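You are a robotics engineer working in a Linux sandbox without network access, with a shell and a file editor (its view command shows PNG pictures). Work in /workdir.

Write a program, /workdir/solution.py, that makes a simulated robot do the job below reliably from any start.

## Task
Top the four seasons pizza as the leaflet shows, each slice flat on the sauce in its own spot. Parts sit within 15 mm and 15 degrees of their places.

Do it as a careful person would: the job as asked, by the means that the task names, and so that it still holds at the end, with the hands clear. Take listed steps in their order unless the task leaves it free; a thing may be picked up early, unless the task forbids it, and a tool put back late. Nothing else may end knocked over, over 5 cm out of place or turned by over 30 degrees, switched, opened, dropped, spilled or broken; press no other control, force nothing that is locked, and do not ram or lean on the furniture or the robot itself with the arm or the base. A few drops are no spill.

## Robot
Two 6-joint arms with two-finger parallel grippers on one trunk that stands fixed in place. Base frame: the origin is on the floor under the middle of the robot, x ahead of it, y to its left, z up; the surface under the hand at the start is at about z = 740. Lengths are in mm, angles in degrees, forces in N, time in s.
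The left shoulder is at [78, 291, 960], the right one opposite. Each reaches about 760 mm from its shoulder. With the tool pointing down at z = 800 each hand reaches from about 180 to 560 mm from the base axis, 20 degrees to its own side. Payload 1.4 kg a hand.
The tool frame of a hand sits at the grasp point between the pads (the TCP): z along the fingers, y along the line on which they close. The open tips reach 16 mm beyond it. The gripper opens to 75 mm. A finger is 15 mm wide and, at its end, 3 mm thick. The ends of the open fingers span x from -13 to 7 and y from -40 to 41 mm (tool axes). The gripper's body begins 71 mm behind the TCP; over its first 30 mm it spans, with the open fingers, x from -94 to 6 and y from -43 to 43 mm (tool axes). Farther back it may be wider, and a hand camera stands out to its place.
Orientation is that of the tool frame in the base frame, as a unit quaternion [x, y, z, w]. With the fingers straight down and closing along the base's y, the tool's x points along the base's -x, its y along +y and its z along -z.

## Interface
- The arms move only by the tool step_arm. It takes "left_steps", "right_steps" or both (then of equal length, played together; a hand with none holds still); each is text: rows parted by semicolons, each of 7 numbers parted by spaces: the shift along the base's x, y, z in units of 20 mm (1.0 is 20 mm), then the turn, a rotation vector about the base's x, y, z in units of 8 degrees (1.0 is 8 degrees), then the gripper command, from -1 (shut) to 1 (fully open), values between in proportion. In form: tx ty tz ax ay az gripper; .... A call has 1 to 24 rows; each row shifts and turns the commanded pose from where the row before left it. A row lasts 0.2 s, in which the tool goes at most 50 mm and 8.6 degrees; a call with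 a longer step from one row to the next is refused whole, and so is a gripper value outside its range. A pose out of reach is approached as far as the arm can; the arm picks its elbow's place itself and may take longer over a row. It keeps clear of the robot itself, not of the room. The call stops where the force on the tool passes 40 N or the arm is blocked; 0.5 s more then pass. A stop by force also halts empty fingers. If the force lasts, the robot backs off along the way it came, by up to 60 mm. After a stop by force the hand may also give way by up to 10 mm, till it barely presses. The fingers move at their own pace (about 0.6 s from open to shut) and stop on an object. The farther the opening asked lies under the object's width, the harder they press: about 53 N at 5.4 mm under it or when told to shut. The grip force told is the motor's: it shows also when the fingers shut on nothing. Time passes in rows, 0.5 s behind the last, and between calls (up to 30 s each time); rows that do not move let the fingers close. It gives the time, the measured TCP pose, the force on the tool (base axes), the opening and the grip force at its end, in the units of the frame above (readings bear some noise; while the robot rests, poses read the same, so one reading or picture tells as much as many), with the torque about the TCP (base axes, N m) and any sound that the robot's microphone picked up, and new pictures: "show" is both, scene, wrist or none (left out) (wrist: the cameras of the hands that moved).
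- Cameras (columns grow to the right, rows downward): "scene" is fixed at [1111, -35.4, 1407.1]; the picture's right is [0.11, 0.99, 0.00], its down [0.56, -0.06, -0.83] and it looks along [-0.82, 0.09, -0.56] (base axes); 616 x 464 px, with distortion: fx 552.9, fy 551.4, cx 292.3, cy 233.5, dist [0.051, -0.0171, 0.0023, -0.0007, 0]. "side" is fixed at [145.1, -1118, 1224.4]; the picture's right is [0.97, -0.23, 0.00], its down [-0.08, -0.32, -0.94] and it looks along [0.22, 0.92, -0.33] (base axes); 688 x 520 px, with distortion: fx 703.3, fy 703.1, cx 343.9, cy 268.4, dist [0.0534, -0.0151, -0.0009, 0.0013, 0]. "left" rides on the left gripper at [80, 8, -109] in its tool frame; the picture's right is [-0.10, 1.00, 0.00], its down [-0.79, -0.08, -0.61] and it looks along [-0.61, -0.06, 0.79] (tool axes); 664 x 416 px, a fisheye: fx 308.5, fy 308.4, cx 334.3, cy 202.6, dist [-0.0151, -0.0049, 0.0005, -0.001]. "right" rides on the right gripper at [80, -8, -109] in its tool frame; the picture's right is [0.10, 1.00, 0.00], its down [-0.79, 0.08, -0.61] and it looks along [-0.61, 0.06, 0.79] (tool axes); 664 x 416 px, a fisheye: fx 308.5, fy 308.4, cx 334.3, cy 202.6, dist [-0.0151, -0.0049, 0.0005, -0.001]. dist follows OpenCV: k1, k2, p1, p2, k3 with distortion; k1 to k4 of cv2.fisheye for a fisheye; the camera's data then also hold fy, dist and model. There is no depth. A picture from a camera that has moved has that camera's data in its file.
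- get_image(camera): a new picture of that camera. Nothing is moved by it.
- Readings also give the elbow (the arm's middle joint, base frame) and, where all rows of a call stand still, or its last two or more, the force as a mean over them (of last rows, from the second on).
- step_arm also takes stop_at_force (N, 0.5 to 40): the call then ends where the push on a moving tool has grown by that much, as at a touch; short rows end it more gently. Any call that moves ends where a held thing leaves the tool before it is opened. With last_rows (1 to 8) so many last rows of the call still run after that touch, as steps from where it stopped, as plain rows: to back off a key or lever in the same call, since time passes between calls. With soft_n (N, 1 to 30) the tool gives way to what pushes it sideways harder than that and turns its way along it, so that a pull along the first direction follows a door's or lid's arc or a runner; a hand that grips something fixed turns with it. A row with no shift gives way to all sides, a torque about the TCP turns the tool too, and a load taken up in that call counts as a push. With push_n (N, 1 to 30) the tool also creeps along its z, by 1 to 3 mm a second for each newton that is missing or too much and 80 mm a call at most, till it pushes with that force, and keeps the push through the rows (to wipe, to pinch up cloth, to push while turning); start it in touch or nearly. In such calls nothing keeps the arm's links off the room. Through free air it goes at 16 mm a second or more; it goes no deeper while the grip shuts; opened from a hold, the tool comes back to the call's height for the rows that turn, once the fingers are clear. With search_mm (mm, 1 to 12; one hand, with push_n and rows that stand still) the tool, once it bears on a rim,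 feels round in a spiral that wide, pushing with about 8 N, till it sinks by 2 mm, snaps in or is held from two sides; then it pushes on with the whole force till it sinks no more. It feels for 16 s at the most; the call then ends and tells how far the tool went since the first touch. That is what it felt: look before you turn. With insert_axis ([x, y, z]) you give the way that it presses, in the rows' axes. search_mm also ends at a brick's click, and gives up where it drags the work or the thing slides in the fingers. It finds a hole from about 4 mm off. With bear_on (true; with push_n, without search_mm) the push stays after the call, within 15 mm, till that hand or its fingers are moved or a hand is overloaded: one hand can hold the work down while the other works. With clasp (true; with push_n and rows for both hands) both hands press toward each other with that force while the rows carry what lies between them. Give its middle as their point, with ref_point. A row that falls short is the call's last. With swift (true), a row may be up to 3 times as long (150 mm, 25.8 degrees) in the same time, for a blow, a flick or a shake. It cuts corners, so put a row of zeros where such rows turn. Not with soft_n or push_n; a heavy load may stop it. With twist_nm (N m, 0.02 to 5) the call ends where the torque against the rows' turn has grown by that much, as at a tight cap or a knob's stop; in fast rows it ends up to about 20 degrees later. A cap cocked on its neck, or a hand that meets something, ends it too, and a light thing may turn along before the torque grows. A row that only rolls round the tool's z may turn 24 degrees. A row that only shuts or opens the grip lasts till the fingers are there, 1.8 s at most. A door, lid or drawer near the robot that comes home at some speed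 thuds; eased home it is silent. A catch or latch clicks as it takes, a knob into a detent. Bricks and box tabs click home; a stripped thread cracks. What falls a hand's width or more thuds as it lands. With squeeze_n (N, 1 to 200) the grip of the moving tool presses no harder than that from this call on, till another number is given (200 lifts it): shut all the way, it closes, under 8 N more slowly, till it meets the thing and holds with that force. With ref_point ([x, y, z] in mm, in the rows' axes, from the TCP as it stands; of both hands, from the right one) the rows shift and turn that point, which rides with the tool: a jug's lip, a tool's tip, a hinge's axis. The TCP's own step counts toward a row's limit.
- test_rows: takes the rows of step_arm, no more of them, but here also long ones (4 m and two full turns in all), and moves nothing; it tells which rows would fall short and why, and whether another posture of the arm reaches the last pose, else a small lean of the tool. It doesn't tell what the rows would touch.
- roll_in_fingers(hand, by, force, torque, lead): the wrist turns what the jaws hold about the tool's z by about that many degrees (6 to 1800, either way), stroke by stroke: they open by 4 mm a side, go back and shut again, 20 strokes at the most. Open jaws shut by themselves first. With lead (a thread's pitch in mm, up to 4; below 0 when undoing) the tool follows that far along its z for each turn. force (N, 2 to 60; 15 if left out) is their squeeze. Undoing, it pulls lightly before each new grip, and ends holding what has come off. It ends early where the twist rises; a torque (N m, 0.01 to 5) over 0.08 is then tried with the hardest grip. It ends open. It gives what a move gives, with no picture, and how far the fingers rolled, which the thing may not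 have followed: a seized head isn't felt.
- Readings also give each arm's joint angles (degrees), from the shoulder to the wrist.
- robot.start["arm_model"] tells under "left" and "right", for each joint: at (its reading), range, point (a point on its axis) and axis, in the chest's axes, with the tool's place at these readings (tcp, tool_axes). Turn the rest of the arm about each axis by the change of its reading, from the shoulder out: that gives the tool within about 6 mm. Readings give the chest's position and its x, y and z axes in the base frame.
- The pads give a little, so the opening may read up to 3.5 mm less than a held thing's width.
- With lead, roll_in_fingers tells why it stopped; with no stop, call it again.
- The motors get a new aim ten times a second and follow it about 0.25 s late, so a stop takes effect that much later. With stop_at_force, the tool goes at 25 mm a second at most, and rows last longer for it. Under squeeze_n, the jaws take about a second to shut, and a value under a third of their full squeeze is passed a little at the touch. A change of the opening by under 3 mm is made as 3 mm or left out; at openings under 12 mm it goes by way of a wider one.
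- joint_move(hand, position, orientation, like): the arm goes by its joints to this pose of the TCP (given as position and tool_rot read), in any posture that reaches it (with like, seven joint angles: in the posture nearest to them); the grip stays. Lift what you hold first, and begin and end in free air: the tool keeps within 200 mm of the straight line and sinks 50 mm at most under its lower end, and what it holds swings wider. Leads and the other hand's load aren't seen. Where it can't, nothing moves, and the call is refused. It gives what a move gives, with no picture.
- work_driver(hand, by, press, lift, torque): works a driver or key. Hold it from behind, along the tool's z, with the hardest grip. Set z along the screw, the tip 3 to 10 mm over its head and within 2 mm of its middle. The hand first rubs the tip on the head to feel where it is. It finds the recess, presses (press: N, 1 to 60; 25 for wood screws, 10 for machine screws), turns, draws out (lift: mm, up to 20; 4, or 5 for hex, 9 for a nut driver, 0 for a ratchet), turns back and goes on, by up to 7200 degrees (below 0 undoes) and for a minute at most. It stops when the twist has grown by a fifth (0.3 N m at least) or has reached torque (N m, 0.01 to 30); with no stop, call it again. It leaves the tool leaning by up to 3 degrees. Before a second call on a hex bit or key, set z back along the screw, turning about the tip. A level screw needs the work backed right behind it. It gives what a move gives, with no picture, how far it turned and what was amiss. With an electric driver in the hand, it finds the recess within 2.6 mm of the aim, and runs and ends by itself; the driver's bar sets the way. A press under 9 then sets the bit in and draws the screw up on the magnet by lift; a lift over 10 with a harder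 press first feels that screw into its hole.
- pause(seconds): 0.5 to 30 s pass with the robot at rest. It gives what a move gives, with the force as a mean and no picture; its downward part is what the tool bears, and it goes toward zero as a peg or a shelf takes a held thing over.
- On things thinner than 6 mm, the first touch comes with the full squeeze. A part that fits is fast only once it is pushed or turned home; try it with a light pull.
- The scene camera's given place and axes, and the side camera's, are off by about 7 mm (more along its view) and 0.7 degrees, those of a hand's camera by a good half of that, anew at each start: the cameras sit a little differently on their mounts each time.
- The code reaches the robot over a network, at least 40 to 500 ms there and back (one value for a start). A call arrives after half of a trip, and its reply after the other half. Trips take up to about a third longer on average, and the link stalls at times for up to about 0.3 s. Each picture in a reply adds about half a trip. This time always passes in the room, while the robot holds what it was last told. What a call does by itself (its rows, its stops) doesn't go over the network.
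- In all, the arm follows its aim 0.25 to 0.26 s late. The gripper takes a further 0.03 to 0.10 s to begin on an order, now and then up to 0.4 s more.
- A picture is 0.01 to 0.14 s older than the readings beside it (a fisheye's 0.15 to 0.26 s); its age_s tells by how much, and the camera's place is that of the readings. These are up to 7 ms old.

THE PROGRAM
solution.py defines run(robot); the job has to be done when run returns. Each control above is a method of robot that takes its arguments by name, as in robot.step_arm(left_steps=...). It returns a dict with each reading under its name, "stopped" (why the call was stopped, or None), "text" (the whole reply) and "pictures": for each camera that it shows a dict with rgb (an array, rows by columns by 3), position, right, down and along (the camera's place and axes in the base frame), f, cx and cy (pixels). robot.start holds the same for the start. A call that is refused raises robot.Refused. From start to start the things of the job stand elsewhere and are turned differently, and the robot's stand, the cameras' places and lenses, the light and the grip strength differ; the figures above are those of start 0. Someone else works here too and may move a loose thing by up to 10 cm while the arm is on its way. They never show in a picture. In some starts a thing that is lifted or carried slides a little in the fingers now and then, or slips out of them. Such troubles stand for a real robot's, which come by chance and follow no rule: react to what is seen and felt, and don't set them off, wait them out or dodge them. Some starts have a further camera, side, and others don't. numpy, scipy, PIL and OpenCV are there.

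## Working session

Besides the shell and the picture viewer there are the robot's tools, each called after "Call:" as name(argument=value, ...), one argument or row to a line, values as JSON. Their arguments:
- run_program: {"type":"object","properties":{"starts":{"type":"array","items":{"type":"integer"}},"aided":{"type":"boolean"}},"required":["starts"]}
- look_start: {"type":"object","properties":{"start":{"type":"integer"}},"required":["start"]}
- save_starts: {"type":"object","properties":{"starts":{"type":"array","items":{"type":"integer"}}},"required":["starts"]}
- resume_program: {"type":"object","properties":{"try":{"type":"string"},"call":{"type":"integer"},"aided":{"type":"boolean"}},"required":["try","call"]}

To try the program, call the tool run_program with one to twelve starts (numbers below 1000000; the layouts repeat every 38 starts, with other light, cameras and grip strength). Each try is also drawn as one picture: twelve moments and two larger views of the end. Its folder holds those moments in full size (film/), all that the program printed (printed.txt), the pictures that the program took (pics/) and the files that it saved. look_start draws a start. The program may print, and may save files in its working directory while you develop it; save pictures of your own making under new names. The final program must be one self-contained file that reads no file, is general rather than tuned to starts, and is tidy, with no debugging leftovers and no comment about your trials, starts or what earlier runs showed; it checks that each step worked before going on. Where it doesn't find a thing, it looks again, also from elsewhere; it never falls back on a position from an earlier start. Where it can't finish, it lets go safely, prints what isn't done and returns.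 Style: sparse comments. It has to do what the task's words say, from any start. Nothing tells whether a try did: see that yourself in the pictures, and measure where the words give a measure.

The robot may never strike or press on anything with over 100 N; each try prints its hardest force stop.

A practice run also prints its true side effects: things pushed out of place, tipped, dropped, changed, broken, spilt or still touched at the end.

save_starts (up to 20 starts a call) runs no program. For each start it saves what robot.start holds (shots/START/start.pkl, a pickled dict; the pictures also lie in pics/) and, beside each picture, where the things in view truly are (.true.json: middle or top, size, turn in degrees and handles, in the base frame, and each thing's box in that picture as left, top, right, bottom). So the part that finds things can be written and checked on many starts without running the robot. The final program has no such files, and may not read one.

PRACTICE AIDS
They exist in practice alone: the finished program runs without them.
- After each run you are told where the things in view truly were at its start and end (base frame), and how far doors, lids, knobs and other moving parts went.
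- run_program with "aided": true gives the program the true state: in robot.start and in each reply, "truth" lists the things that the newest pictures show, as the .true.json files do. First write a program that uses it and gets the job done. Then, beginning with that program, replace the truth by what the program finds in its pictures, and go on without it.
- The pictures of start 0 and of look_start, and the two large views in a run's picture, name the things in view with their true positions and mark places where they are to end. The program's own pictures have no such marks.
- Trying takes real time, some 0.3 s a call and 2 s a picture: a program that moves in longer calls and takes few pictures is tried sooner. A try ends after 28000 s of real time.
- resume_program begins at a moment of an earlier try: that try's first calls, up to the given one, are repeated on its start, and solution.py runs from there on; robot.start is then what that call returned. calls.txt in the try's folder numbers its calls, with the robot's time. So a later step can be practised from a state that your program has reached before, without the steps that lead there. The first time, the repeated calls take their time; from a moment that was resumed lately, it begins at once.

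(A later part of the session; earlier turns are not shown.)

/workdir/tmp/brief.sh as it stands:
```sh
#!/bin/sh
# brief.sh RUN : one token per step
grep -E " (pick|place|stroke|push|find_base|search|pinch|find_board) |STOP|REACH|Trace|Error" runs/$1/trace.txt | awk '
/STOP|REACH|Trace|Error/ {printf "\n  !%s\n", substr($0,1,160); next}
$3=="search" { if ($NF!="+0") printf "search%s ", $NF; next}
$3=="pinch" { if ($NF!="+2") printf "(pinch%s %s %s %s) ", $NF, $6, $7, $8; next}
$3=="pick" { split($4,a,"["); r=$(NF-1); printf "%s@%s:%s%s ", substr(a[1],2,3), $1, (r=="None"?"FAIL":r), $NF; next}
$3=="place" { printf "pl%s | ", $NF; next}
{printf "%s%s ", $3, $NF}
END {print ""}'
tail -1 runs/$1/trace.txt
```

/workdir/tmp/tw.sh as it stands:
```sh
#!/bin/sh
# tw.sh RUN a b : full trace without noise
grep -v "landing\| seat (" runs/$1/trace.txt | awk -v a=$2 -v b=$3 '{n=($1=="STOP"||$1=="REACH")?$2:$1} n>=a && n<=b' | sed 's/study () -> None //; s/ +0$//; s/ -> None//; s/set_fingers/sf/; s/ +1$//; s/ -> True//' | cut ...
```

Call:
run_program(
  starts=[81,113,88,90,91,94,98,100],
  aided=true,
)

```text
start 81: the program ran to its end; ended at 595 s after 353 calls; force stops 0; side effects: none; picture: runs/030_start81/film.png
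truly, at the start (base frame, mm): pizza base middle [433.0, -93.0, 761.0], turned -93.0 degrees; mozzarella slice middle [486.0, -305.0, 750.0], turned -88.0 degrees; tomato slice middle [385.0, 255.0, 749.0], turned 122.0 degrees; tomato slice middle [216.0, 369.0, 745.0], turned -131.0 degrees; tomato slice middle [486.0, 295.0, 749.0], turned -106.0 degrees; mushroom slice middle [314.0, 189.0, 749.0], turned -88.0 degrees; mushroom slice middle [394.0, 191.0, 749.0], turned -88.0 degrees; mushroom slice middle [474.0, 193.0, 749.0], turned -88.0 degrees; courgette slice middle [308.0, -391.0, 749.0], turned -88.0 degrees; courgette slice middle [388.0, -388.0, 749.0], turned -88.0 degrees; courgette slice middle [468.0, -386.0, 749.0], turned -88.0 degrees; olive ring middle [266.0, -312.0, 749.0], turned -88.0 degrees; olive ring middle [316.0, -311.0, 749.0], turned -88.0 degrees; olive ring middle [366.0, -309.0, 749.0], turned -88.0 degrees; olive ring middle [416.0, -307.0, 749.0], turned -88.0 degrees; round pizza board middle [401.0, -48.0, 746.0], turned -97.0 degrees
truly, at the end (base frame, mm): pizza base middle [396.0, -52.0, 761.0], turned -88.0 degrees; mozzarella slice middle [393.0, -53.0, 766.0], turned -48.0 degrees; tomato slice middle [425.0, -20.0, 766.0], turned 132.0 degrees; tomato slice middle [430.0, 23.0, 766.0], turned 99.0 degrees; tomato slice middle [468.0, -14.0, 766.0], turned -148.0 degrees; mushroom slice middle [471.0, -86.0, 765.0], turned -87.0 degrees; mushroom slice middle [429.0, -80.0, 765.0], turned -87.0 degrees; mushroom slice middle [435.0, -124.0, 765.0], turned -87.0 degrees; courgette slice middle [321.0, -93.0, 766.0], turned -28.0 degrees; courgette slice middle [361.0, -131.0, 766.0], turned -18.0 degrees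; courgette slice middle [362.0, -89.0, 766.0], turned -48.0 degrees; olive ring middle [335.0, 5.0, 765.0], turned 23.0 degrees; olive ring middle [316.0, -23.0, 765.0], turned -17.0 degrees; olive ring middle [358.0, -19.0, 765.0], turned -48.0 degrees; olive ring middle [360.0, 25.0, 765.0], turned -38.0 degrees; thumb nut middle [326.0, 514.0, 748.0], turned 180.0 degrees
The pizza is topped.
OK 3 4 1 2 4/1 2/1 1/1 3 3 2 2 2 1 1 yaw -88 calls 354 pics 58 real 1640

start 113: the program ran to its end; ended at 694 s after 426 calls; force stops 0; side effects: none; picture: runs/030_start113/film.png
truly, at the start (base frame, mm): pizza base middle [334.0, -20.0, 761.0], turned 66.0 degrees; mozzarella slice middle [501.0, -207.0, 750.0], turned -82.0 degrees; tomato slice middle [374.0, 360.0, 749.0], turned -89.0 degrees; tomato slice middle [226.0, 332.0, 745.0], turned -70.0 degrees; tomato slice middle [301.0, 371.0, 749.0], turned 5.0 degrees; mushroom slice middle [300.0, 301.0, 749.0], turned -90.0 degrees; mushroom slice middle [380.0, 301.0, 749.0], turned -90.0 degrees; mushroom slice middle [460.0, 301.0, 749.0], turned -90.0 degrees; courgette slice middle [333.0, -310.0, 749.0], turned -82.0 degrees; courgette slice middle [413.0, -299.0, 749.0], turned -82.0 degrees; courgette slice middle [492.0, -289.0, 749.0], turned -82.0 degrees; olive ring middle [283.0, -235.0, 749.0], turned -82.0 degrees; olive ring middle [333.0, -229.0, 749.0], turned -82.0 degrees; olive ring middle [382.0, -222.0, 749.0], turned -82.0 degrees; olive ring middle [432.0, -216.0, 749.0], turned -82.0 degrees; round pizza board middle [357.0, 60.0, 746.0], turned -78.0 degrees
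truly, at the end (base frame, mm): pizza base middle [362.0, 65.0, 761.0], turned -91.0 degrees; mozzarella slice middle [363.0, 65.0, 766.0], turned -43.0 degrees; tomato slice middle [399.0, 141.0, 766.0], turned -50.0 degrees; tomato slice middle [395.0, 98.0, 766.0], turned -60.0 degrees; tomato slice middle [439.0, 98.0, 766.0], turned -5.0 degrees; mushroom slice middle [436.0, 26.0, 765.0], turned -89.0 degrees; mushroom slice middle [393.0, 34.0, 765.0], turned -91.0 degrees; mushroom slice middle [394.0, -10.0, 765.0], turned -91.0 degrees; courgette slice middle [286.0, 30.0, 766.0], turned -42.0 degrees; courgette slice middle [324.0, -10.0, 766.0], turned -33.0 degrees; courgette slice middle [328.0, 32.0, 766.0], turned -32.0 degrees; olive ring middle [305.0, 126.0, 765.0], turned -60.0 degrees; olive ring middle [332.0, 145.0, 765.0], turned -33.0 degrees; olive ring middle [328.0, 101.0, 765.0], turned -33.0 degrees; olive ring middle [283.0, 98.0, 765.0], turned -33.0 degrees; steel topping tray middle [381.0, 342.0, 745.0], turned -90.0 degrees
The pizza is topped.
OK 1 1 2 3 3/0 2/0 2/2 0 1 0 1 2 1 2 yaw -91 calls 427 pics 76 real 1973

start 88: the program ran to its end; ended at 647 s after 399 calls; force stops 0; side effects: none; picture: runs/030_start88/film.png
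truly, at the start (base frame, mm): pizza base middle [441.0, 33.0, 761.0], turned -34.0 degrees; mozzarella slice middle [639.0, -242.0, 750.0], turned -88.0 degrees; tomato slice middle [425.0, 337.0, 749.0], turned 108.0 degrees; tomato slice middle [660.0, 420.0, 745.0], turned -2.0 degrees; tomato slice middle [458.0, 415.0, 745.0], turned 177.0 degrees; mushroom slice middle [450.0, 251.0, 749.0], turned -90.0 degrees; mushroom slice middle [530.0, 251.0, 749.0], turned -90.0 degrees; mushroom slice middle [610.0, 251.0, 749.0], turned -90.0 degrees; courgette slice middle [462.0, -328.0, 749.0], turned -88.0 degrees; courgette slice middle [542.0, -325.0, 749.0], turned -88.0 degrees; courgette slice middle [622.0, -323.0, 749.0], turned -88.0 degrees; olive ring middle [419.0, -250.0, 749.0], turned -88.0 degrees; olive ring middle [469.0, -248.0, 749.0], turned -88.0 degrees; olive ring middle [519.0, -246.0, 749.0], turned -88.0 degrees; olive ring middle [569.0, -244.0, 749.0], turned -88.0 degrees; thumb nut middle [476.0, 564.0, 748.0], turned 180.0 degrees
truly, at the end (base frame, mm): pizza base middle [525.0, -1.0, 761.0], turned -91.0 degrees; mozzarella slice middle [523.0, -1.0, 766.0], turned -69.0 degrees; tomato slice middle [559.0, 74.0, 766.0], turned 19.0 degrees; tomato slice middle [600.0, 36.0, 766.0], turned -2.0 degrees; tomato slice middle [557.0, 31.0, 766.0], turned 126.0 degrees; mushroom slice middle [600.0, -38.0, 765.0], turned -90.0 degrees; mushroom slice middle [557.0, -28.0, 765.0], turned -88.0 degrees; mushroom slice middle [559.0, -73.0, 765.0], turned -88.0 degrees; courgette slice middle [490.0, -34.0, 766.0], turned -58.0 degrees; courgette slice middle [487.0, -75.0, 766.0], turned -39.0 degrees; courgette slice middle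 [450.0, -38.0, 766.0], turned -59.0 degrees; olive ring middle [497.0, 78.0, 765.0], turned -59.0 degrees; olive ring middle [449.0, 30.0, 765.0], turned -50.0 degrees; olive ring middle [493.0, 33.0, 765.0], turned -59.0 degrees; olive ring middle [468.0, 59.0, 765.0], turned -60.0 degrees; thumb nut middle [476.0, 564.0, 748.0], turned 180.0 degrees
The pizza is topped.
OK 2 2 4 2 7/3 4/3 3/1 1 0 2 3 2 1 2 yaw -91 calls 400 pics 69 real 1786

start 90: the program ran to its end; ended at 547 s after 340 calls; force stops 0; side effects: none; picture: runs/030_start90/film.png
truly, at the start (base frame, mm): pizza base middle [467.0, 107.0, 761.0], turned -29.0 degrees; mozzarella slice middle [540.0, -138.0, 750.0], turned -82.0 degrees; tomato slice middle [293.0, 504.0, 745.0], turned 150.0 degrees; tomato slice middle [262.0, 392.0, 745.0], turned -105.0 degrees; tomato slice middle [423.0, 519.0, 745.0], turned 56.0 degrees; mushroom slice middle [350.0, 351.0, 749.0], turned -90.0 degrees; mushroom slice middle [430.0, 351.0, 749.0], turned -90.0 degrees; mushroom slice middle [510.0, 351.0, 749.0], turned -90.0 degrees; courgette slice middle [373.0, -241.0, 749.0], turned -82.0 degrees; courgette slice middle [452.0, -230.0, 749.0], turned -82.0 degrees; courgette slice middle [531.0, -220.0, 749.0], turned -82.0 degrees; olive ring middle [322.0, -167.0, 749.0], turned -82.0 degrees; olive ring middle [372.0, -161.0, 749.0], turned -82.0 degrees; olive ring middle [421.0, -154.0, 749.0], turned -82.0 degrees; olive ring middle [471.0, -147.0, 749.0], turned -82.0 degrees; bread tray middle [380.0, -535.0, 755.0], turned -90.0 degrees
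truly, at the end (base frame, mm): pizza base middle [440.0, 126.0, 761.0], turned -91.0 degrees; mozzarella slice middle [439.0, 125.0, 766.0], turned -52.0 degrees; tomato slice middle [513.0, 161.0, 766.0], turned 80.0 degrees; tomato slice middle [475.0, 201.0, 766.0], turned -75.0 degrees; tomato slice middle [470.0, 158.0, 766.0], turned 127.0 degrees; mushroom slice middle [512.0, 90.0, 765.0], turned -91.0 degrees; mushroom slice middle [472.0, 52.0, 765.0], turned -91.0 degrees; mushroom slice middle [469.0, 97.0, 765.0], turned -90.0 degrees; courgette slice middle [364.0, 90.0, 766.0], turned -53.0 degrees; courgette slice middle [401.0, 51.0, 766.0], turned -42.0 degrees; courgette slice middle [406.0, 91.0, 766.0], turned -42.0 degrees; olive ring middle [361.0, 159.0, 765.0], turned -52.0 degrees; olive ring middle [382.0, 184.0, 765.0], turned -42.0 degrees; olive ring middle [409.0, 204.0, 765.0], turned -52.0 degrees; olive ring middle [407.0, 162.0, 765.0], turned -53.0 degrees; steel topping tray middle [430.0, 391.0, 745.0], turned -90.0 degrees
The pizza is topped.
OK 1 4 3 3 6/1 2/0 2/0 2 1 1 1 1 2 2 yaw -91 calls 341 pics 58 real 1493

start 91: the program ran to its end; ended at 573 s after 353 calls; force stops 0; side effects: none; picture: runs/030_start91/film.png
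truly, at the start (base frame, mm): pizza base middle [362.0, 175.0, 762.0], turned 1.0 degrees; mozzarella slice middle [541.0, -205.0, 750.0], turned -82.0 degrees; tomato slice middle [352.0, 406.0, 749.0], turned 44.0 degrees; tomato slice middle [448.0, 466.0, 745.0], turned -95.0 degrees; tomato slice middle [260.0, 403.0, 745.0], turned -84.0 degrees; mushroom slice middle [349.0, 302.0, 749.0], turned -90.0 degrees; mushroom slice middle [429.0, 301.0, 749.0], turned -90.0 degrees; mushroom slice middle [510.0, 301.0, 749.0], turned -90.0 degrees; courgette slice middle [373.0, -308.0, 749.0], turned -82.0 degrees; courgette slice middle [453.0, -297.0, 749.0], turned -82.0 degrees; courgette slice middle [532.0, -287.0, 749.0], turned -82.0 degrees; olive ring middle [323.0, -234.0, 749.0], turned -82.0 degrees; olive ring middle [373.0, -227.0, 749.0], turned -82.0 degrees; olive ring middle [422.0, -221.0, 749.0], turned -82.0 degrees; olive ring middle [472.0, -214.0, 749.0], turned -82.0 degrees; steel topping tray middle [430.0, 341.0, 745.0], turned -90.0 degrees
truly, at the end (base frame, mm): pizza base middle [453.0, 54.0, 761.0], turned -87.0 degrees; mozzarella slice middle [452.0, 54.0, 766.0], turned -53.0 degrees; tomato slice middle [484.0, 88.0, 765.0], turned -36.0 degrees; tomato slice middle [485.0, 131.0, 765.0], turned 85.0 degrees; tomato slice middle [525.0, 95.0, 765.0], turned -165.0 degrees; mushroom slice middle [485.0, 26.0, 765.0], turned -87.0 degrees; mushroom slice middle [528.0, 21.0, 765.0], turned -86.0 degrees; mushroom slice middle [490.0, -19.0, 765.0], turned -87.0 degrees; courgette slice middle [380.0, 13.0, 765.0], turned -43.0 degrees; courgette slice middle [421.0, 19.0, 765.0], turned -43.0 degrees; courgette slice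 middle [418.0, -24.0, 765.0], turned -32.0 degrees; olive ring middle [372.0, 81.0, 765.0], turned -130.0 degrees; olive ring middle [390.0, 110.0, 765.0], turned -43.0 degrees; olive ring middle [418.0, 130.0, 765.0], turned 39.0 degrees; olive ring middle [417.0, 88.0, 765.0], turned -43.0 degrees; steel topping tray middle [430.0, 341.0, 745.0], turned -90.0 degrees
The pizza is topped.
OK 1 2 1 1 4/0 2/0 0/1 0 3 1 1 1 1 2 yaw -87 calls 354 pics 59 real 1585

start 94: the program ran to its end; ended at 513 s after 338 calls; force stops 0; side effects: none; picture: runs/030_start94/film.png
truly, at the start (base frame, mm): pizza base middle [496.0, 0.0, 761.0], turned -98.0 degrees; mozzarella slice middle [558.0, -145.0, 750.0], turned -93.0 degrees; tomato slice middle [325.0, 449.0, 745.0], turned -98.0 degrees; tomato slice middle [657.0, 452.0, 745.0], turned 15.0 degrees; tomato slice middle [369.0, 517.0, 745.0], turned 23.0 degrees; mushroom slice middle [415.0, 344.0, 749.0], turned -90.0 degrees; mushroom slice middle [495.0, 344.0, 749.0], turned -90.0 degrees; mushroom slice middle [575.0, 343.0, 749.0], turned -90.0 degrees; courgette slice middle [374.0, -214.0, 749.0], turned -93.0 degrees; courgette slice middle [454.0, -219.0, 749.0], turned -93.0 degrees; courgette slice middle [534.0, -223.0, 749.0], turned -93.0 degrees; olive ring middle [339.0, -132.0, 749.0], turned -93.0 degrees; olive ring middle [389.0, -135.0, 749.0], turned -93.0 degrees; olive ring middle [439.0, -138.0, 749.0], turned -93.0 degrees; olive ring middle [488.0, -141.0, 749.0], turned -93.0 degrees; bread tray middle [430.0, -535.0, 755.0], turned -90.0 degrees
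truly, at the end (base frame, mm): pizza base middle [496.0, 106.0, 761.0], turned -90.0 degrees; mozzarella slice middle [498.0, 108.0, 766.0], turned -143.0 degrees; tomato slice middle [529.0, 183.0, 766.0], turned -138.0 degrees; tomato slice middle [570.0, 144.0, 766.0], turned 25.0 degrees; tomato slice middle [528.0, 141.0, 766.0], turned 63.0 degrees; mushroom slice middle [570.0, 70.0, 765.0], turned -90.0 degrees; mushroom slice middle [525.0, 77.0, 765.0], turned -90.0 degrees; mushroom slice middle [529.0, 34.0, 765.0], turned -89.0 degrees; courgette slice middle [458.0, 30.0, 766.0], turned -63.0 degrees; courgette slice middle [463.0, 74.0, 766.0], turned -64.0 degrees; courgette slice middle [421.0, 70.0, 766.0], turned -63.0 degrees; olive ring middle [418.0, 137.0, 765.0], turned -64.0 degrees; olive ring middle [438.0, 165.0, 765.0], turned -63.0 degrees; olive ring middle [462.0, 142.0, 765.0], turned -64.0 degrees; olive ring middle [464.0, 184.0, 765.0], turned -64.0 degrees; bread tray middle [430.0, -535.0, 755.0], turned -90.0 degrees
The pizza is topped.
OK 3 2 4 2 5/0 4/1 1/0 2 2 1 1 1 1 0 yaw -90 calls 339 pics 56 real 1391

start 98: the program ran to its end; ended at 580 s after 361 calls; force stops 0; side effects: none; picture: runs/030_start98/film.png
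truly, at the start (base frame, mm): pizza base middle [430.0, -125.0, 761.0], turned -24.0 degrees; mozzarella slice middle [502.0, -254.0, 750.0], turned -81.0 degrees; tomato slice middle [436.0, 313.0, 749.0], turned 143.0 degrees; tomato slice middle [253.0, 380.0, 745.0], turned -36.0 degrees; tomato slice middle [609.0, 303.0, 745.0], turned 55.0 degrees; mushroom slice middle [350.0, 251.0, 749.0], turned -90.0 degrees; mushroom slice middle [430.0, 251.0, 749.0], turned -90.0 degrees; mushroom slice middle [510.0, 251.0, 749.0], turned -90.0 degrees; courgette slice middle [336.0, -360.0, 749.0], turned -81.0 degrees; courgette slice middle [415.0, -348.0, 749.0], turned -81.0 degrees; courgette slice middle [494.0, -336.0, 749.0], turned -81.0 degrees; olive ring middle [284.0, -287.0, 749.0], turned -81.0 degrees; olive ring middle [334.0, -280.0, 749.0], turned -81.0 degrees; olive ring middle [383.0, -272.0, 749.0], turned -81.0 degrees; olive ring middle [433.0, -264.0, 749.0], turned -81.0 degrees; blue topping tray middle [409.0, -309.0, 745.0], turned -81.0 degrees
truly, at the end (base frame, mm): pizza base middle [468.0, -24.0, 761.0], turned -91.0 degrees; mozzarella slice middle [466.0, -26.0, 766.0], turned 19.0 degrees; tomato slice middle [500.0, 7.0, 766.0], turned 153.0 degrees; tomato slice middle [542.0, 12.0, 766.0], turned -125.0 degrees; tomato slice middle [505.0, 52.0, 766.0], turned -46.0 degrees; mushroom slice middle [541.0, -60.0, 765.0], turned -88.0 degrees; mushroom slice middle [501.0, -100.0, 765.0], turned -96.0 degrees; mushroom slice middle [500.0, -54.0, 765.0], turned -89.0 degrees; courgette slice middle [391.0, -61.0, 766.0], turned -41.0 degrees; courgette slice middle [431.0, -100.0, 766.0], turned -21.0 degrees; courgette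 slice middle [434.0, -59.0, 766.0], turned -41.0 degrees; olive ring middle [390.0, 8.0, 765.0], turned -137.0 degrees; olive ring middle [409.0, 35.0, 765.0], turned -41.0 degrees; olive ring middle [438.0, 53.0, 765.0], turned 41.0 degrees; olive ring middle [433.0, 12.0, 765.0], turned -41.0 degrees; blue topping tray middle [409.0, -309.0, 745.0], turned -81.0 degrees
The pizza is topped.
OK 3 3 2 2 4/2 1/-5 2/3 2 2 2 1 1 2 1 yaw -91 calls 362 pics 64 real 1612

start 100: the program ran to its end; ended at 728 s after 431 calls; force stops 0; side effects: none; picture: runs/030_start100/film.png
truly, at the start (base frame, mm): pizza base middle [479.0, 80.0, 761.0], turned 47.0 degrees; mozzarella slice middle [565.0, -232.0, 750.0], turned -82.0 degrees; tomato slice middle [567.0, 421.0, 745.0], turned -171.0 degrees; tomato slice middle [311.0, 367.0, 745.0], turned 165.0 degrees; tomato slice middle [381.0, 415.0, 745.0], turned 12.0 degrees; mushroom slice middle [400.0, 251.0, 749.0], turned -90.0 degrees; mushroom slice middle [480.0, 251.0, 749.0], turned -90.0 degrees; mushroom slice middle [560.0, 251.0, 749.0], turned -90.0 degrees; courgette slice middle [399.0, -337.0, 749.0], turned -82.0 degrees; courgette slice middle [478.0, -326.0, 749.0], turned -82.0 degrees; courgette slice middle [557.0, -314.0, 749.0], turned -82.0 degrees; olive ring middle [348.0, -264.0, 749.0], turned -82.0 degrees; olive ring middle [397.0, -256.0, 749.0], turned -82.0 degrees; olive ring middle [447.0, -249.0, 749.0], turned -82.0 degrees; olive ring middle [496.0, -242.0, 749.0], turned -82.0 degrees; thumb nut middle [426.0, 564.0, 748.0], turned 180.0 degrees
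truly, at the end (base frame, mm): pizza base middle [478.0, 2.0, 761.0], turned -89.0 degrees; mozzarella slice middle [475.0, 2.0, 766.0], turned -52.0 degrees; tomato slice middle [512.0, 80.0, 766.0], turned 29.0 degrees; tomato slice middle [553.0, 40.0, 766.0], turned 135.0 degrees; tomato slice middle [509.0, 34.0, 766.0], turned -28.0 degrees; mushroom slice middle [553.0, -35.0, 765.0], turned -89.0 degrees; mushroom slice middle [509.0, -28.0, 765.0], turned -87.0 degrees; mushroom slice middle [514.0, -72.0, 765.0], turned -89.0 degrees; courgette slice middle [404.0, -37.0, 766.0], turned -32.0 degrees; courgette slice middle [441.0, -74.0, 766.0], turned -32.0 degrees; courgette slice middle [444.0, -33.0, 766.0], turned -42.0 degrees; olive ring middle [399.0, 33.0, 765.0], turned 49.0 degrees; olive ring middle [417.0, 60.0, 765.0], turned -42.0 degrees; olive ring middle [444.0, 78.0, 765.0], turned 40.0 degrees; olive ring middle [441.0, 37.0, 765.0], turned -42.0 degrees; thumb nut middle [426.0, 564.0, 748.0], turned 180.0 degrees
The pizza is topped.
OK 3 3 3 1 3/2 0/0 2/0 1 2 1 2 2 1 1 yaw -89 calls 432 pics 65 real 2211
```

```bash
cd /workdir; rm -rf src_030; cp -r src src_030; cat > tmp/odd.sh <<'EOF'
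#!/bin/sh
# odd.sh RUNPREFIX : only the unusual steps
for d in runs/$1_*; do r=$(basename $d); printf "%s: " $r; sh tmp/brief.sh $r | head -n -1 | sed 's/STOP \([0-9]*\) stopped in row [0-9]* ([a-z ]*): the held thing left.*/slip\1/' | tr '\n' ' ' | sed 's/(pinch+[0-9] True [^)]*) //g; s/(pinch+1[0-2] True [^)]*) //g; s/[a-z]*@[0-9]*:[LR]+[0-9]* pl+[0-9] | /. /g; s/[a-z]*@[0-9]*:[LR]+[0-9]* pl+1[0-4] | /. /g; s/stroke+[0-9]* find_base+[34] /s /g; s/search+[0-9] //g; s/  */ /g'; echo; done
EOF
sh tmp/odd.sh 030
```

```text
030_start100: find_base+7 find_board+4 ! slip19 s s s s s s . . . search+12 . . . . . . . . (pinch+13 True w16.5 F1.9) . . . 
030_start113: search+10 find_base+13 find_board+4 s s s s s . . . search+12 . . (pinch+14 True w34.0 F1.2) . . . cou@264:FAIL+13 cou@277:FAIL+6 . . . . . . 
030_start81: search+10 find_base+14 find_board+4 ! slip26 s s . . . . . . . . . . . . . . 
030_start88: find_base+7 find_board+4 s s . tom@67:FAIL+18 . . . . . . . . . . . . oli@330:FAIL+4 search+30 oli@364:FAIL+3 . push+8 find_base+3 
030_start90: find_base+7 find_board+10 s s . . . . . . . . . . . . . . 
030_start91: find_base+7 find_board+4 s s s . . . . . . . . . . . . . . 
030_start94: find_base+7 find_board+4 ! slip19 s s s . . . . . . . . . . . . . . 
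030_start98: search+17 find_base+20 find_board+4 s s s . . . . . . . . . search+12 . . . . . 
```

Call:
run_program(
  starts=[107,108,109,110,111,112,106,104],
  aided=true,
)

```text
start 107: the program ran to its end; ended at 683 s after 367 calls; force stops 0; side effects: none; picture: runs/031_start107/film.png
truly, at the start (base frame, mm): pizza base middle [587.0, 99.0, 761.0], turned -72.0 degrees; mozzarella slice middle [602.0, -183.0, 750.0], turned -92.0 degrees; tomato slice middle [544.0, 468.0, 745.0], turned 52.0 degrees; tomato slice middle [429.0, 466.0, 745.0], turned -14.0 degrees; tomato slice middle [357.0, 354.0, 745.0], turned -87.0 degrees; mushroom slice middle [450.0, 301.0, 749.0], turned -90.0 degrees; mushroom slice middle [530.0, 301.0, 749.0], turned -90.0 degrees; mushroom slice middle [610.0, 301.0, 749.0], turned -90.0 degrees; courgette slice middle [420.0, -257.0, 749.0], turned -92.0 degrees; courgette slice middle [500.0, -260.0, 749.0], turned -92.0 degrees; courgette slice middle [580.0, -262.0, 749.0], turned -92.0 degrees; olive ring middle [382.0, -176.0, 749.0], turned -92.0 degrees; olive ring middle [432.0, -178.0, 749.0], turned -92.0 degrees; olive ring middle [482.0, -179.0, 749.0], turned -92.0 degrees; olive ring middle [532.0, -181.0, 749.0], turned -92.0 degrees; steel topping tray middle [530.0, 341.0, 745.0], turned -90.0 degrees
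truly, at the end (base frame, mm): pizza base middle [609.0, 46.0, 761.0], turned -91.0 degrees; mozzarella slice middle [608.0, 46.0, 766.0], turned -61.0 degrees; tomato slice middle [638.0, 78.0, 766.0], turned 13.0 degrees; tomato slice middle [647.0, 121.0, 766.0], turned -3.0 degrees; tomato slice middle [684.0, 83.0, 766.0], turned -95.0 degrees; mushroom slice middle [681.0, 9.0, 765.0], turned -91.0 degrees; mushroom slice middle [642.0, -27.0, 765.0], turned -90.0 degrees; mushroom slice middle [639.0, 18.0, 765.0], turned -86.0 degrees; courgette slice middle [538.0, 13.0, 766.0], turned -61.0 degrees; courgette slice middle [572.0, -29.0, 766.0], turned -42.0 degrees; courgette slice middle [576.0, 14.0, 766.0], turned -51.0 degrees; olive ring middle [535.0, 80.0, 765.0], turned -49.0 degrees; olive ring middle [554.0, 104.0, 765.0], turned -61.0 degrees; olive ring middle [576.0, 82.0, 765.0], turned -79.0 degrees; olive ring middle [582.0, 125.0, 765.0], turned -61.0 degrees; bread tray middle [480.0, -585.0, 755.0], turned -90.0 degrees
The pizza is topped.
OK 1 5 1 2 6/5 3/1 1/0 2 1 5 1 3 4 4 yaw -91 calls 368 pics 56 real 1959

start 108: the program ran to its end; ended at 657 s after 378 calls; force stops 0; side effects: none; picture: runs/031_start108/film.png
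truly, at the start (base frame, mm): pizza base middle [342.0, -90.0, 761.0], turned 173.0 degrees; mozzarella slice middle [489.0, -329.0, 750.0], turned -94.0 degrees; tomato slice middle [294.0, 359.0, 745.0], turned 83.0 degrees; tomato slice middle [457.0, 367.0, 745.0], turned 94.0 degrees; tomato slice middle [388.0, 267.0, 749.0], turned -88.0 degrees; mushroom slice middle [274.0, 197.0, 749.0], turned -90.0 degrees; mushroom slice middle [354.0, 198.0, 749.0], turned -90.0 degrees; mushroom slice middle [434.0, 198.0, 749.0], turned -90.0 degrees; courgette slice middle [304.0, -394.0, 749.0], turned -94.0 degrees; courgette slice middle [383.0, -401.0, 749.0], turned -94.0 degrees; courgette slice middle [463.0, -407.0, 749.0], turned -94.0 degrees; olive ring middle [270.0, -312.0, 749.0], turned -94.0 degrees; olive ring middle [320.0, -315.0, 749.0], turned -94.0 degrees; olive ring middle [370.0, -319.0, 749.0], turned -94.0 degrees; olive ring middle [419.0, -323.0, 749.0], turned -94.0 degrees; blue topping tray middle [386.0, -361.0, 745.0], turned -94.0 degrees
truly, at the end (base frame, mm): pizza base middle [365.0, -55.0, 761.0], turned -89.0 degrees; mozzarella slice middle [364.0, -55.0, 766.0], turned -55.0 degrees; tomato slice middle [438.0, -16.0, 766.0], turned 13.0 degrees; tomato slice middle [402.0, 20.0, 766.0], turned -66.0 degrees; tomato slice middle [395.0, -23.0, 766.0], turned -68.0 degrees; mushroom slice middle [440.0, -90.0, 765.0], turned -87.0 degrees; mushroom slice middle [402.0, -129.0, 765.0], turned -90.0 degrees; mushroom slice middle [397.0, -83.0, 765.0], turned -88.0 degrees; courgette slice middle [289.0, -93.0, 766.0], turned -34.0 degrees; courgette slice middle [328.0, -131.0, 766.0], turned -25.0 degrees; courgette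 slice middle [330.0, -90.0, 766.0], turned -44.0 degrees; olive ring middle [332.0, 22.0, 765.0], turned 50.0 degrees; olive ring middle [328.0, -20.0, 765.0], turned -45.0 degrees; olive ring middle [304.0, 4.0, 765.0], turned -131.0 degrees; olive ring middle [286.0, -25.0, 765.0], turned -34.0 degrees; thumb nut middle [326.0, 514.0, 748.0], turned 180.0 degrees
The pizza is topped.
OK 1 4 2 2 5/1 1/-1 1/2 2 2 2 2 0 1 1 yaw -89 calls 379 pics 62 real 1844

start 109: the program ran to its end; ended at 732 s after 388 calls; force stops 0; side effects: none; picture: runs/031_start109/film.png
truly, at the start (base frame, mm): pizza base middle [400.0, 6.0, 761.0], turned -31.0 degrees; mozzarella slice middle [562.0, -204.0, 750.0], turned -89.0 degrees; tomato slice middle [267.0, 338.0, 745.0], turned -68.0 degrees; tomato slice middle [337.0, 395.0, 749.0], turned -92.0 degrees; tomato slice middle [595.0, 463.0, 745.0], turned 40.0 degrees; mushroom slice middle [350.0, 301.0, 749.0], turned -90.0 degrees; mushroom slice middle [430.0, 301.0, 749.0], turned -90.0 degrees; mushroom slice middle [510.0, 301.0, 749.0], turned -90.0 degrees; courgette slice middle [383.0, -287.0, 749.0], turned -89.0 degrees; courgette slice middle [463.0, -286.0, 749.0], turned -89.0 degrees; courgette slice middle [543.0, -285.0, 749.0], turned -89.0 degrees; olive ring middle [342.0, -207.0, 749.0], turned -89.0 degrees; olive ring middle [392.0, -207.0, 749.0], turned -89.0 degrees; olive ring middle [442.0, -206.0, 749.0], turned -89.0 degrees; olive ring middle [492.0, -205.0, 749.0], turned -89.0 degrees; round pizza board middle [384.0, 50.0, 746.0], turned -86.0 degrees
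truly, at the end (base frame, mm): pizza base middle [385.0, 50.0, 761.0], turned -89.0 degrees; mozzarella slice middle [383.0, 50.0, 766.0], turned -10.0 degrees; tomato slice middle [416.0, 84.0, 766.0], turned -68.0 degrees; tomato slice middle [459.0, 89.0, 766.0], turned -142.0 degrees; tomato slice middle [418.0, 127.0, 766.0], turned -121.0 degrees; mushroom slice middle [423.0, -24.0, 765.0], turned -87.0 degrees; mushroom slice middle [416.0, 21.0, 765.0], turned -88.0 degrees; mushroom slice middle [458.0, 15.0, 765.0], turned -88.0 degrees; courgette slice middle [310.0, 10.0, 766.0], turned -49.0 degrees; courgette slice middle [350.0, 15.0, 766.0], turned -39.0 degrees; courgette slice middle [348.0, -27.0, 766.0], turned -69.0 degrees; olive ring middle [350.0, 84.0, 765.0], turned -61.0 degrees; olive ring middle [351.0, 126.0, 765.0], turned -50.0 degrees; olive ring middle [324.0, 107.0, 765.0], turned -40.0 degrees; olive ring middle [305.0, 80.0, 765.0], turned -50.0 degrees; steel topping tray middle [430.0, 341.0, 745.0], turned -90.0 degrees
The pizza is topped.
OK 2 2 3 1 4/1 2/2 1/1 2 2 2 1 2 1 2 yaw -89 calls 389 pics 62 real 2090

start 110: the program ran to its end; ended at 686 s after 365 calls; force stops 0; side effects: none; picture: runs/031_start110/film.png
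truly, at the start (base frame, mm): pizza base middle [559.0, -75.0, 761.0], turned -97.0 degrees; mozzarella slice middle [612.0, -305.0, 750.0], turned -86.0 degrees; tomato slice middle [492.0, 370.0, 745.0], turned 161.0 degrees; tomato slice middle [532.0, 294.0, 749.0], turned -50.0 degrees; tomato slice middle [388.0, 369.0, 745.0], turned 177.0 degrees; mushroom slice middle [450.0, 188.0, 749.0], turned -87.0 degrees; mushroom slice middle [530.0, 193.0, 749.0], turned -87.0 degrees; mushroom slice middle [610.0, 198.0, 749.0], turned -87.0 degrees; courgette slice middle [438.0, -398.0, 749.0], turned -86.0 degrees; courgette slice middle [518.0, -392.0, 749.0], turned -86.0 degrees; courgette slice middle [598.0, -386.0, 749.0], turned -86.0 degrees; olive ring middle [393.0, -321.0, 749.0], turned -86.0 degrees; olive ring middle [443.0, -317.0, 749.0], turned -86.0 degrees; olive ring middle [492.0, -314.0, 749.0], turned -86.0 degrees; olive ring middle [542.0, -310.0, 749.0], turned -86.0 degrees; thumb nut middle [426.0, 514.0, 748.0], turned 180.0 degrees
truly, at the end (base frame, mm): pizza base middle [485.0, -44.0, 761.0], turned -88.0 degrees; mozzarella slice middle [486.0, -45.0, 766.0], turned -56.0 degrees; tomato slice middle [560.0, -5.0, 766.0], turned 161.0 degrees; tomato slice middle [515.0, -11.0, 766.0], turned 40.0 degrees; tomato slice middle [518.0, 31.0, 766.0], turned 67.0 degrees; mushroom slice middle [519.0, -74.0, 765.0], turned -89.0 degrees; mushroom slice middle [522.0, -117.0, 765.0], turned -84.0 degrees; mushroom slice middle [560.0, -77.0, 765.0], turned -85.0 degrees; courgette slice middle [451.0, -79.0, 766.0], turned 14.0 degrees; courgette slice middle [449.0, -121.0, 766.0], turned 44.0 degrees; courgette slice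 middle [411.0, -83.0, 766.0], turned -46.0 degrees; olive ring middle [424.0, 11.0, 765.0], turned 40.0 degrees; olive ring middle [451.0, 31.0, 765.0], turned -45.0 degrees; olive ring middle [450.0, -10.0, 765.0], turned 40.0 degrees; olive ring middle [406.0, -15.0, 765.0], turned -45.0 degrees; thumb nut middle [426.0, 514.0, 748.0], turned 180.0 degrees
The pizza is topped.
OK 1 3 2 1 3/-1 1/4 1/3 2 2 0 1 2 2 0 yaw -88 calls 366 pics 58 real 1885

start 111: the program ran to its end; ended at 650 s after 391 calls; force stops 0; side effects: none; picture: runs/031_start111/film.png
truly, at the start (base frame, mm): pizza base middle [343.0, 104.0, 761.0], turned 145.0 degrees; mozzarella slice middle [507.0, -172.0, 750.0], turned -89.0 degrees; tomato slice middle [266.0, 346.0, 745.0], turned -20.0 degrees; tomato slice middle [548.0, 464.0, 745.0], turned -46.0 degrees; tomato slice middle [493.0, 363.0, 749.0], turned 61.0 degrees; mushroom slice middle [350.0, 301.0, 749.0], turned -90.0 degrees; mushroom slice middle [430.0, 301.0, 749.0], turned -90.0 degrees; mushroom slice middle [510.0, 301.0, 749.0], turned -90.0 degrees; courgette slice middle [328.0, -254.0, 749.0], turned -89.0 degrees; courgette slice middle [408.0, -253.0, 749.0], turned -89.0 degrees; courgette slice middle [488.0, -252.0, 749.0], turned -89.0 degrees; olive ring middle [287.0, -174.0, 749.0], turned -89.0 degrees; olive ring middle [337.0, -174.0, 749.0], turned -89.0 degrees; olive ring middle [387.0, -173.0, 749.0], turned -89.0 degrees; olive ring middle [437.0, -173.0, 749.0], turned -89.0 degrees; steel topping tray middle [430.0, 341.0, 745.0], turned -90.0 degrees
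truly, at the end (base frame, mm): pizza base middle [453.0, 64.0, 761.0], turned -93.0 degrees; mozzarella slice middle [452.0, 65.0, 766.0], turned -70.0 degrees; tomato slice middle [530.0, 98.0, 766.0], turned 29.0 degrees; tomato slice middle [492.0, 136.0, 766.0], turned -76.0 degrees; tomato slice middle [487.0, 94.0, 766.0], turned 60.0 degrees; mushroom slice middle [525.0, 22.0, 765.0], turned -91.0 degrees; mushroom slice middle [482.0, -13.0, 765.0], turned -93.0 degrees; mushroom slice middle [484.0, 32.0, 765.0], turned -91.0 degrees; courgette slice middle [376.0, 33.0, 766.0], turned -49.0 degrees; courgette slice middle [417.0, 31.0, 766.0], turned -60.0 degrees; courgette slice middle [413.0, -8.0, 766.0], turned -50.0 degrees; olive ring middle [376.0, 101.0, 765.0], turned -59.0 degrees; olive ring middle [398.0, 127.0, 765.0], turned -59.0 degrees; olive ring middle [426.0, 142.0, 765.0], turned -49.0 degrees; olive ring middle [419.0, 102.0, 765.0], turned -63.0 degrees; steel topping tray middle [430.0, 341.0, 745.0], turned -90.0 degrees
The pizza is topped.
OK 1 2 2 1 3/2 2/0 2/2 1 1 2 1 1 1 2 yaw -93 calls 392 pics 61 real 1910

start 112: the program ran to its end; ended at 694 s after 441 calls; force stops 0; side effects: none; picture: runs/031_start112/film.png
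truly, at the start (base frame, mm): pizza base middle [577.0, -119.0, 761.0], turned 98.0 degrees; mozzarella slice middle [604.0, -316.0, 750.0], turned -90.0 degrees; tomato slice middle [395.0, 365.0, 745.0], turned -156.0 degrees; tomato slice middle [471.0, 357.0, 745.0], turned 26.0 degrees; tomato slice middle [649.0, 348.0, 745.0], turned -31.0 degrees; mushroom slice middle [400.0, 201.0, 749.0], turned -90.0 degrees; mushroom slice middle [480.0, 201.0, 749.0], turned -90.0 degrees; mushroom slice middle [560.0, 201.0, 749.0], turned -90.0 degrees; courgette slice middle [423.0, -395.0, 749.0], turned -90.0 degrees; courgette slice middle [503.0, -396.0, 749.0], turned -90.0 degrees; courgette slice middle [583.0, -396.0, 749.0], turned -90.0 degrees; olive ring middle [384.0, -315.0, 749.0], turned -90.0 degrees; olive ring middle [434.0, -315.0, 749.0], turned -90.0 degrees; olive ring middle [484.0, -315.0, 749.0], turned -90.0 degrees; olive ring middle [534.0, -316.0, 749.0], turned -90.0 degrees; thumb nut middle [426.0, 514.0, 748.0], turned 180.0 degrees
truly, at the end (base frame, mm): pizza base middle [530.0, -27.0, 761.0], turned -90.0 degrees; mozzarella slice middle [530.0, -27.0, 766.0], turned -61.0 degrees; tomato slice middle [606.0, 11.0, 766.0], turned 144.0 degrees; tomato slice middle [563.0, 4.0, 766.0], turned -54.0 degrees; tomato slice middle [564.0, 47.0, 766.0], turned -131.0 degrees; mushroom slice middle [601.0, -65.0, 765.0], turned -91.0 degrees; mushroom slice middle [565.0, -101.0, 765.0], turned -90.0 degrees; mushroom slice middle [556.0, -55.0, 765.0], turned -89.0 degrees; courgette slice middle [492.0, -103.0, 766.0], turned -41.0 degrees; courgette slice middle [496.0, -60.0, 766.0], turned -51.0 degrees; courgette slice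 middle [455.0, -63.0, 766.0], turned -51.0 degrees; olive ring middle [453.0, 6.0, 765.0], turned -47.0 degrees; olive ring middle [499.0, 51.0, 765.0], turned 41.0 degrees; olive ring middle [496.0, 7.0, 765.0], turned -50.0 degrees; olive ring middle [472.0, 32.0, 765.0], turned -51.0 degrees; thumb nut middle [426.0, 514.0, 748.0], turned 180.0 degrees
The pizza is topped.
OK 0 3 3 2 8/1 1/0 3/-1 1 2 1 1 0 1 2 yaw -90 calls 442 pics 67 real 2028

start 106: the program ran to its end; ended at 558 s after 358 calls; force stops 0; side effects: none; picture: runs/031_start106/film.png
truly, at the start (base frame, mm): pizza base middle [539.0, -82.0, 761.0], turned -113.0 degrees; mozzarella slice middle [614.0, -344.0, 750.0], turned -89.0 degrees; tomato slice middle [368.0, 256.0, 745.0], turned 53.0 degrees; tomato slice middle [451.0, 238.0, 749.0], turned -158.0 degrees; tomato slice middle [502.0, 311.0, 745.0], turned 64.0 degrees; mushroom slice middle [450.0, 151.0, 749.0], turned -90.0 degrees; mushroom slice middle [530.0, 151.0, 749.0], turned -90.0 degrees; mushroom slice middle [610.0, 151.0, 749.0], turned -90.0 degrees; courgette slice middle [435.0, -426.0, 749.0], turned -89.0 degrees; courgette slice middle [515.0, -425.0, 749.0], turned -89.0 degrees; courgette slice middle [595.0, -424.0, 749.0], turned -89.0 degrees; olive ring middle [394.0, -346.0, 749.0], turned -89.0 degrees; olive ring middle [444.0, -346.0, 749.0], turned -89.0 degrees; olive ring middle [494.0, -345.0, 749.0], turned -89.0 degrees; olive ring middle [544.0, -345.0, 749.0], turned -89.0 degrees; thumb nut middle [476.0, 464.0, 748.0], turned 180.0 degrees
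truly, at the end (base frame, mm): pizza base middle [593.0, -66.0, 761.0], turned -87.0 degrees; mozzarella slice middle [593.0, -68.0, 766.0], turned -57.0 degrees; tomato slice middle [663.0, -27.0, 766.0], turned 57.0 degrees; tomato slice middle [621.0, -33.0, 766.0], turned -135.0 degrees; tomato slice middle [626.0, 10.0, 766.0], turned -162.0 degrees; mushroom slice middle [671.0, -98.0, 765.0], turned -86.0 degrees; mushroom slice middle [628.0, -94.0, 765.0], turned -87.0 degrees; mushroom slice middle [630.0, -140.0, 765.0], turned -93.0 degrees; courgette slice middle [562.0, -100.0, 766.0], turned -39.0 degrees; courgette slice middle [560.0, -142.0, 766.0], turned -20.0 degrees; courgette slice middle [521.0, -106.0, 766.0], turned -49.0 degrees; olive ring middle [518.0, -42.0, 765.0], turned -26.0 degrees; olive ring middle [559.0, -35.0, 765.0], turned -37.0 degrees; olive ring middle [558.0, 8.0, 765.0], turned -35.0 degrees; olive ring middle [534.0, -14.0, 765.0], turned -36.0 degrees; thumb nut middle [476.0, 464.0, 748.0], turned 180.0 degrees
The pizza is topped.
OK 2 4 1 3 4/0 2/-6 3/1 2 1 1 4 2 5 6 yaw -87 calls 359 pics 61 real 1678

start 104: the program ran to its end; ended at 694 s after 386 calls; force stops 0; side effects: none; picture: runs/031_start104/film.png
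truly, at the start (base frame, mm): pizza base middle [481.0, 76.0, 761.0], turned 116.0 degrees; mozzarella slice middle [657.0, -286.0, 750.0], turned -100.0 degrees; tomato slice middle [699.0, 291.0, 745.0], turned 172.0 degrees; tomato slice middle [403.0, 416.0, 745.0], turned 46.0 degrees; tomato slice middle [621.0, 306.0, 749.0], turned -20.0 degrees; mushroom slice middle [439.0, 243.0, 749.0], turned -89.0 degrees; mushroom slice middle [519.0, 245.0, 749.0], turned -89.0 degrees; mushroom slice middle [599.0, 247.0, 749.0], turned -89.0 degrees; courgette slice middle [466.0, -332.0, 749.0], turned -100.0 degrees; courgette slice middle [544.0, -347.0, 749.0], turned -100.0 degrees; courgette slice middle [623.0, -361.0, 749.0], turned -100.0 degrees; olive ring middle [441.0, -246.0, 749.0], turned -100.0 degrees; olive ring middle [490.0, -255.0, 749.0], turned -100.0 degrees; olive ring middle [539.0, -264.0, 749.0], turned -100.0 degrees; olive ring middle [588.0, -273.0, 749.0], turned -100.0 degrees; thumb nut middle [476.0, 564.0, 748.0], turned -180.0 degrees
truly, at the end (base frame, mm): pizza base middle [573.0, -7.0, 761.0], turned -94.0 degrees; mozzarella slice middle [573.0, -7.0, 766.0], turned -70.0 degrees; tomato slice middle [615.0, 66.0, 766.0], turned -148.0 degrees; tomato slice middle [648.0, 23.0, 766.0], turned 27.0 degrees; tomato slice middle [606.0, 23.0, 766.0], turned -20.0 degrees; mushroom slice middle [647.0, -48.0, 765.0], turned -94.0 degrees; mushroom slice middle [601.0, -39.0, 765.0], turned -91.0 degrees; mushroom slice middle [604.0, -84.0, 765.0], turned -95.0 degrees; courgette slice middle [537.0, -38.0, 766.0], turned -60.0 degrees; courgette slice middle [530.0, -80.0, 766.0], turned -50.0 degrees; courgette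 slice middle [495.0, -41.0, 766.0], turned -50.0 degrees; olive ring middle [499.0, 27.0, 765.0], turned -48.0 degrees; olive ring middle [542.0, 29.0, 765.0], turned -60.0 degrees; olive ring middle [550.0, 73.0, 765.0], turned -140.0 degrees; olive ring middle [521.0, 54.0, 765.0], turned -61.0 degrees; thumb nut middle [476.0, 564.0, 748.0], turned -180.0 degrees
The pizza is topped.
OK 0 3 1 3 4/3 2/-1 4/0 0 1 3 2 3 4 3 yaw -94 calls 387 pics 58 real 1984
```

```bash
cd /workdir; sh tmp/odd.sh 031; sh tmp/tw.sh 030_start88 67 86 170 | grep -v " move (\[[0-9,.-]*\]) \[\|search"; echo; sh tmp/tw.sh 030_start88 330 370 170 | grep -v "search\| move "; echo; sh tmp/tw.sh 030_start113 264 285 150 | grep -v "search"
```

```text
031_start104: find_base+7 find_board+4 s s s s . . . . . . . . . . oli@284:FAIL+3 . . . . push+8 find_base+3 
031_start106: search+17 find_base+20 find_board+7 ! slip34 s s s . . . . . . . . . . . . oli@302:FAIL+3 . . push+8 find_base+3 
031_start107: find_base+7 find_board+4 ! slip19 s s . . . . . . . . . . . . . . push+8 find_base+3 
031_start108: search+10 find_base+14 find_board+4 s s s . . . . . . . . . . . . . . 
031_start109: find_base+7 find_board+4 ! slip18 s s s . . . search+12 . . . . . . . (pinch+13 True w17.6 F1.5) . . . . 
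031_start110: search+17 find_base+20 find_board+4 ! slip32 s s . . . . . . . . . . . . . . 
031_start111: find_base+7 find_board+4 s s ! slip51 s s s . . . . . . . . . . . . . . 
031_start112: search+17 find_base+20 find_board+4 ! slip31 s ! slip48 s ! slip60 s s s s s . . . . . . (pinch+13 True w32.1 F1.8) . . . . . . . . push+7 find_base+3 
67 131s R tom(6,1,0) mus(5,1,-0,0) mus(5,1,-0,-0) mus(6,1,-0,-1) bas(5,1,0,0) moz(7,2,0)
67 131s plan_transfer (toma[431, 338, 755] spot[34, 34] (L R)) -> (L 26 g-40) 
68 139s move ([430.6,338.3,792.0,-4.2,26.0] [430.6,338.3,777.0,-4.2,26.0]) [0.9,-3.4,-0.6]
71 140s L tom(6,1,0) tom(5,2,1) mus(6,1,0,-0) moz(7,2,0)
71 140s plan_transfer (toma[431, 338, 755] spot[34, 34] (L)) -> (L 26 g-40) 
71 145s shift ([430.6,338.4,759.4,-4.0,26.0] 2) -> 0.4  +3
74 146s shift ([430.6,338.4,747.9,-4.0,26.0]) -> 1.1 
75 148s sf (41.3) w40.8 F0.1
76 149s sf (48.3) w47.8 F0.2
77 150s sf (41.4) w41.9 F0.0
78 151s sf (39.8) w38.9 F1.2
75 151s pinch (39.5) w38.9 F1.2 +4
80 154s sf (39.5) w38.9 F0.0
81 155s sf (39.5) w38.9 F0.0
82 156s sf (48.5) w48.9 F0.1
85 157s L tom(7,1,0) tom(5,2,1) mus(5,1,0,-0) bas(5,1,0,0) moz(6,2,0)
67 157s pick (toma[431, 338, 755] spot[34, 34])  +18
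85 157s plan_transfer (toma[463, 417, 752] spot[34, 34] (L R)) -> (L 26 g30) 
85 162s move ([463.1,416.7,792.0,62.0,26.0] [463.1,416.7,777.0,62.0,26.0]) [-1.2,0.7,0.7]
85 177s pick (toma[463, 417, 752] spot[34, 34]) -> L  +13

330 537s R bas(7,1,-0,0) moz(6,2,1) tom(7,2,1) tom(7,2,1) mus(6,1,1,1) mus(6,2,0,-0) mus(6,2,0,0) cou(7,1,1) cou(7,2,1) cou(7,1,1) oli(7,2,0) oli(8,2,0) oli(7,2,0)
330 537s plan_transfer (oliv[287, 378, 755] spot[-78, 31] (L R)) -> (L 0 g0) 
334 545s L 
330 545s pick (oliv[287, 378, 755] spot[-78, 31])  +4
338 551s R boa bas(7,1,-0,0) moz(6,2,1) mus(6,1,1,1) mus(6,2,0,-0) mus(6,2,0,0) cou(7,1,1) cou(7,2,1) cou(7,1,1)
341 556s R boa mus(6,2,0,-0) mus(6,2,0,0)
344 561s R 
347 565s R 
351 571s L bas(7,1,-0,0) moz(6,2,1) tom(7,2,1) tom(6,1,1) mus(6,1,1,1) cou(7,1,1) cou(6,1,1) oli(7,1,1) oli(7,1,0)
354 575s L boa tom(7,2,1) tom(6,1,1) tom(7,2,1) mus(6,2,0,0)
357 580s L 
360 584s L 
364 590s R oli(8,3,-0)
364 590s plan_transfer (oliv[477, -245, 755] spot[-78, 31] (R L)) -> (R 14 g10) 
367 594s R boa moz(6,2,1) tom(6,1,1) mus(6,1,1,1) mus(6,2,0,-0) cou(7,1,1) cou(6,2,1) cou(7,1,1) oli(8,2,-0)
364 594s pick (oliv[477, -245, 755] spot[-78, 31])  +3
367 594s plan_transfer (oliv[415, -289, 755] spot[-78, 31] (R L)) -> (R 14 g0) 
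370 599s R boa moz(6,2,1) mus(6,1,1,1) mus(6,2,0,0) cou(7,1,1) cou(6,2,1) cou(7,2,1) oli(8,2,0)
370 599s plan_transfer (oliv[415, -289, 755] spot[-78, 31] (R)) -> (R 14 g0) 
370 601s shift ([414.6,-289.3,759.2,0.2,14.0] 2) -> 1.5 
367 606s pick (oliv[415, -289, 755] spot[-78, 31]) -> R  +8

264 459s R boa(-1,-0,-1) bas(-1,-2,0,-1) moz(-1,-2,1) tom(-1,-2,1) mus(-1,-2,1,-0) mus(-2,-2,1,0) mus(-2,-2,1,-1) cou(-1,-0,0)
264 459s plan_transfer (cour[634, 253, 767] spot[-37, -75] (L R)) -> (L 40 g50) 
264 465s move ([300,-420,900,0,0]) [-0.3,-0.7,0.5]
265 470s move ([633.6,252.9,792.0,53.1,40.0] [633.6,252.9,785.0,53.1,40.0]) [-0.5,-4.1,-13.0]
268 471s L 
268 471s plan_transfer (cour[634, 253, 767] spot[-37, -75] (L)) -> (L 40 g50) 
268 475s move ([633.6,252.9,792.0,53.1,40.0] [633.6,252.9,792.0,53.1,40.0] [633.6,252.9,785.0,53.1,40.0]) [-1.4,-0.6,3.4]
271 476s L 
271 476s plan_transfer (cour[634, 253, 767] spot[-37, -75] (L)) -> (L 40 g50) 
271 480s move ([633.6,252.9,792.0,53.1,40.0] [633.6,252.9,792.0,53.1,40.0] [633.6,252.9,785.0,53.1,40.0]) [-1.3,1.9,4.4]
274 481s L 
274 481s plan_transfer (cour[634, 253, 767] spot[-37, -75] (L)) -> (L 40 g50) 
274 485s move ([633.6,252.9,792.0,53.1,40.0] [633.6,252.9,792.0,53.1,40.0] [633.6,252.9,785.0,53.1,40.0]) [-1.1,0.9,5.7]
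277 486s L 
264 486s pick (cour[634, 253, 767] spot[-37, -75])  +13
277 486s plan_transfer (cour[624, 298, 774] spot[-37, -75] (L R)) -> (L 26 g10) 
277 491s move ([633.6,252.9,792.0,53.1,40.0] [624.4,298.2,792.0,11.4,26.0]) [0.3,0.8,9.3]
280 492s L cou-miss cou-miss
280 492s plan_transfer (cour[624, 298, 774] spot[-37, -75] (L)) -> (L 26 g10) 
280 493s move ([624.4,298.2,792.0,11.4,26.0]) [-2.8,0.3,3.0]
283 494s L 
277 494s pick (cour[624, 298, 774] spot[-37, -75])  +6
283 499s move ([300,420,900,0,0]) [0.8,1.2,4.9]
284 501s move ([420.0,-300.0,860.0,0.0,8.0]) [2.8,-2.0,-0.2]
```

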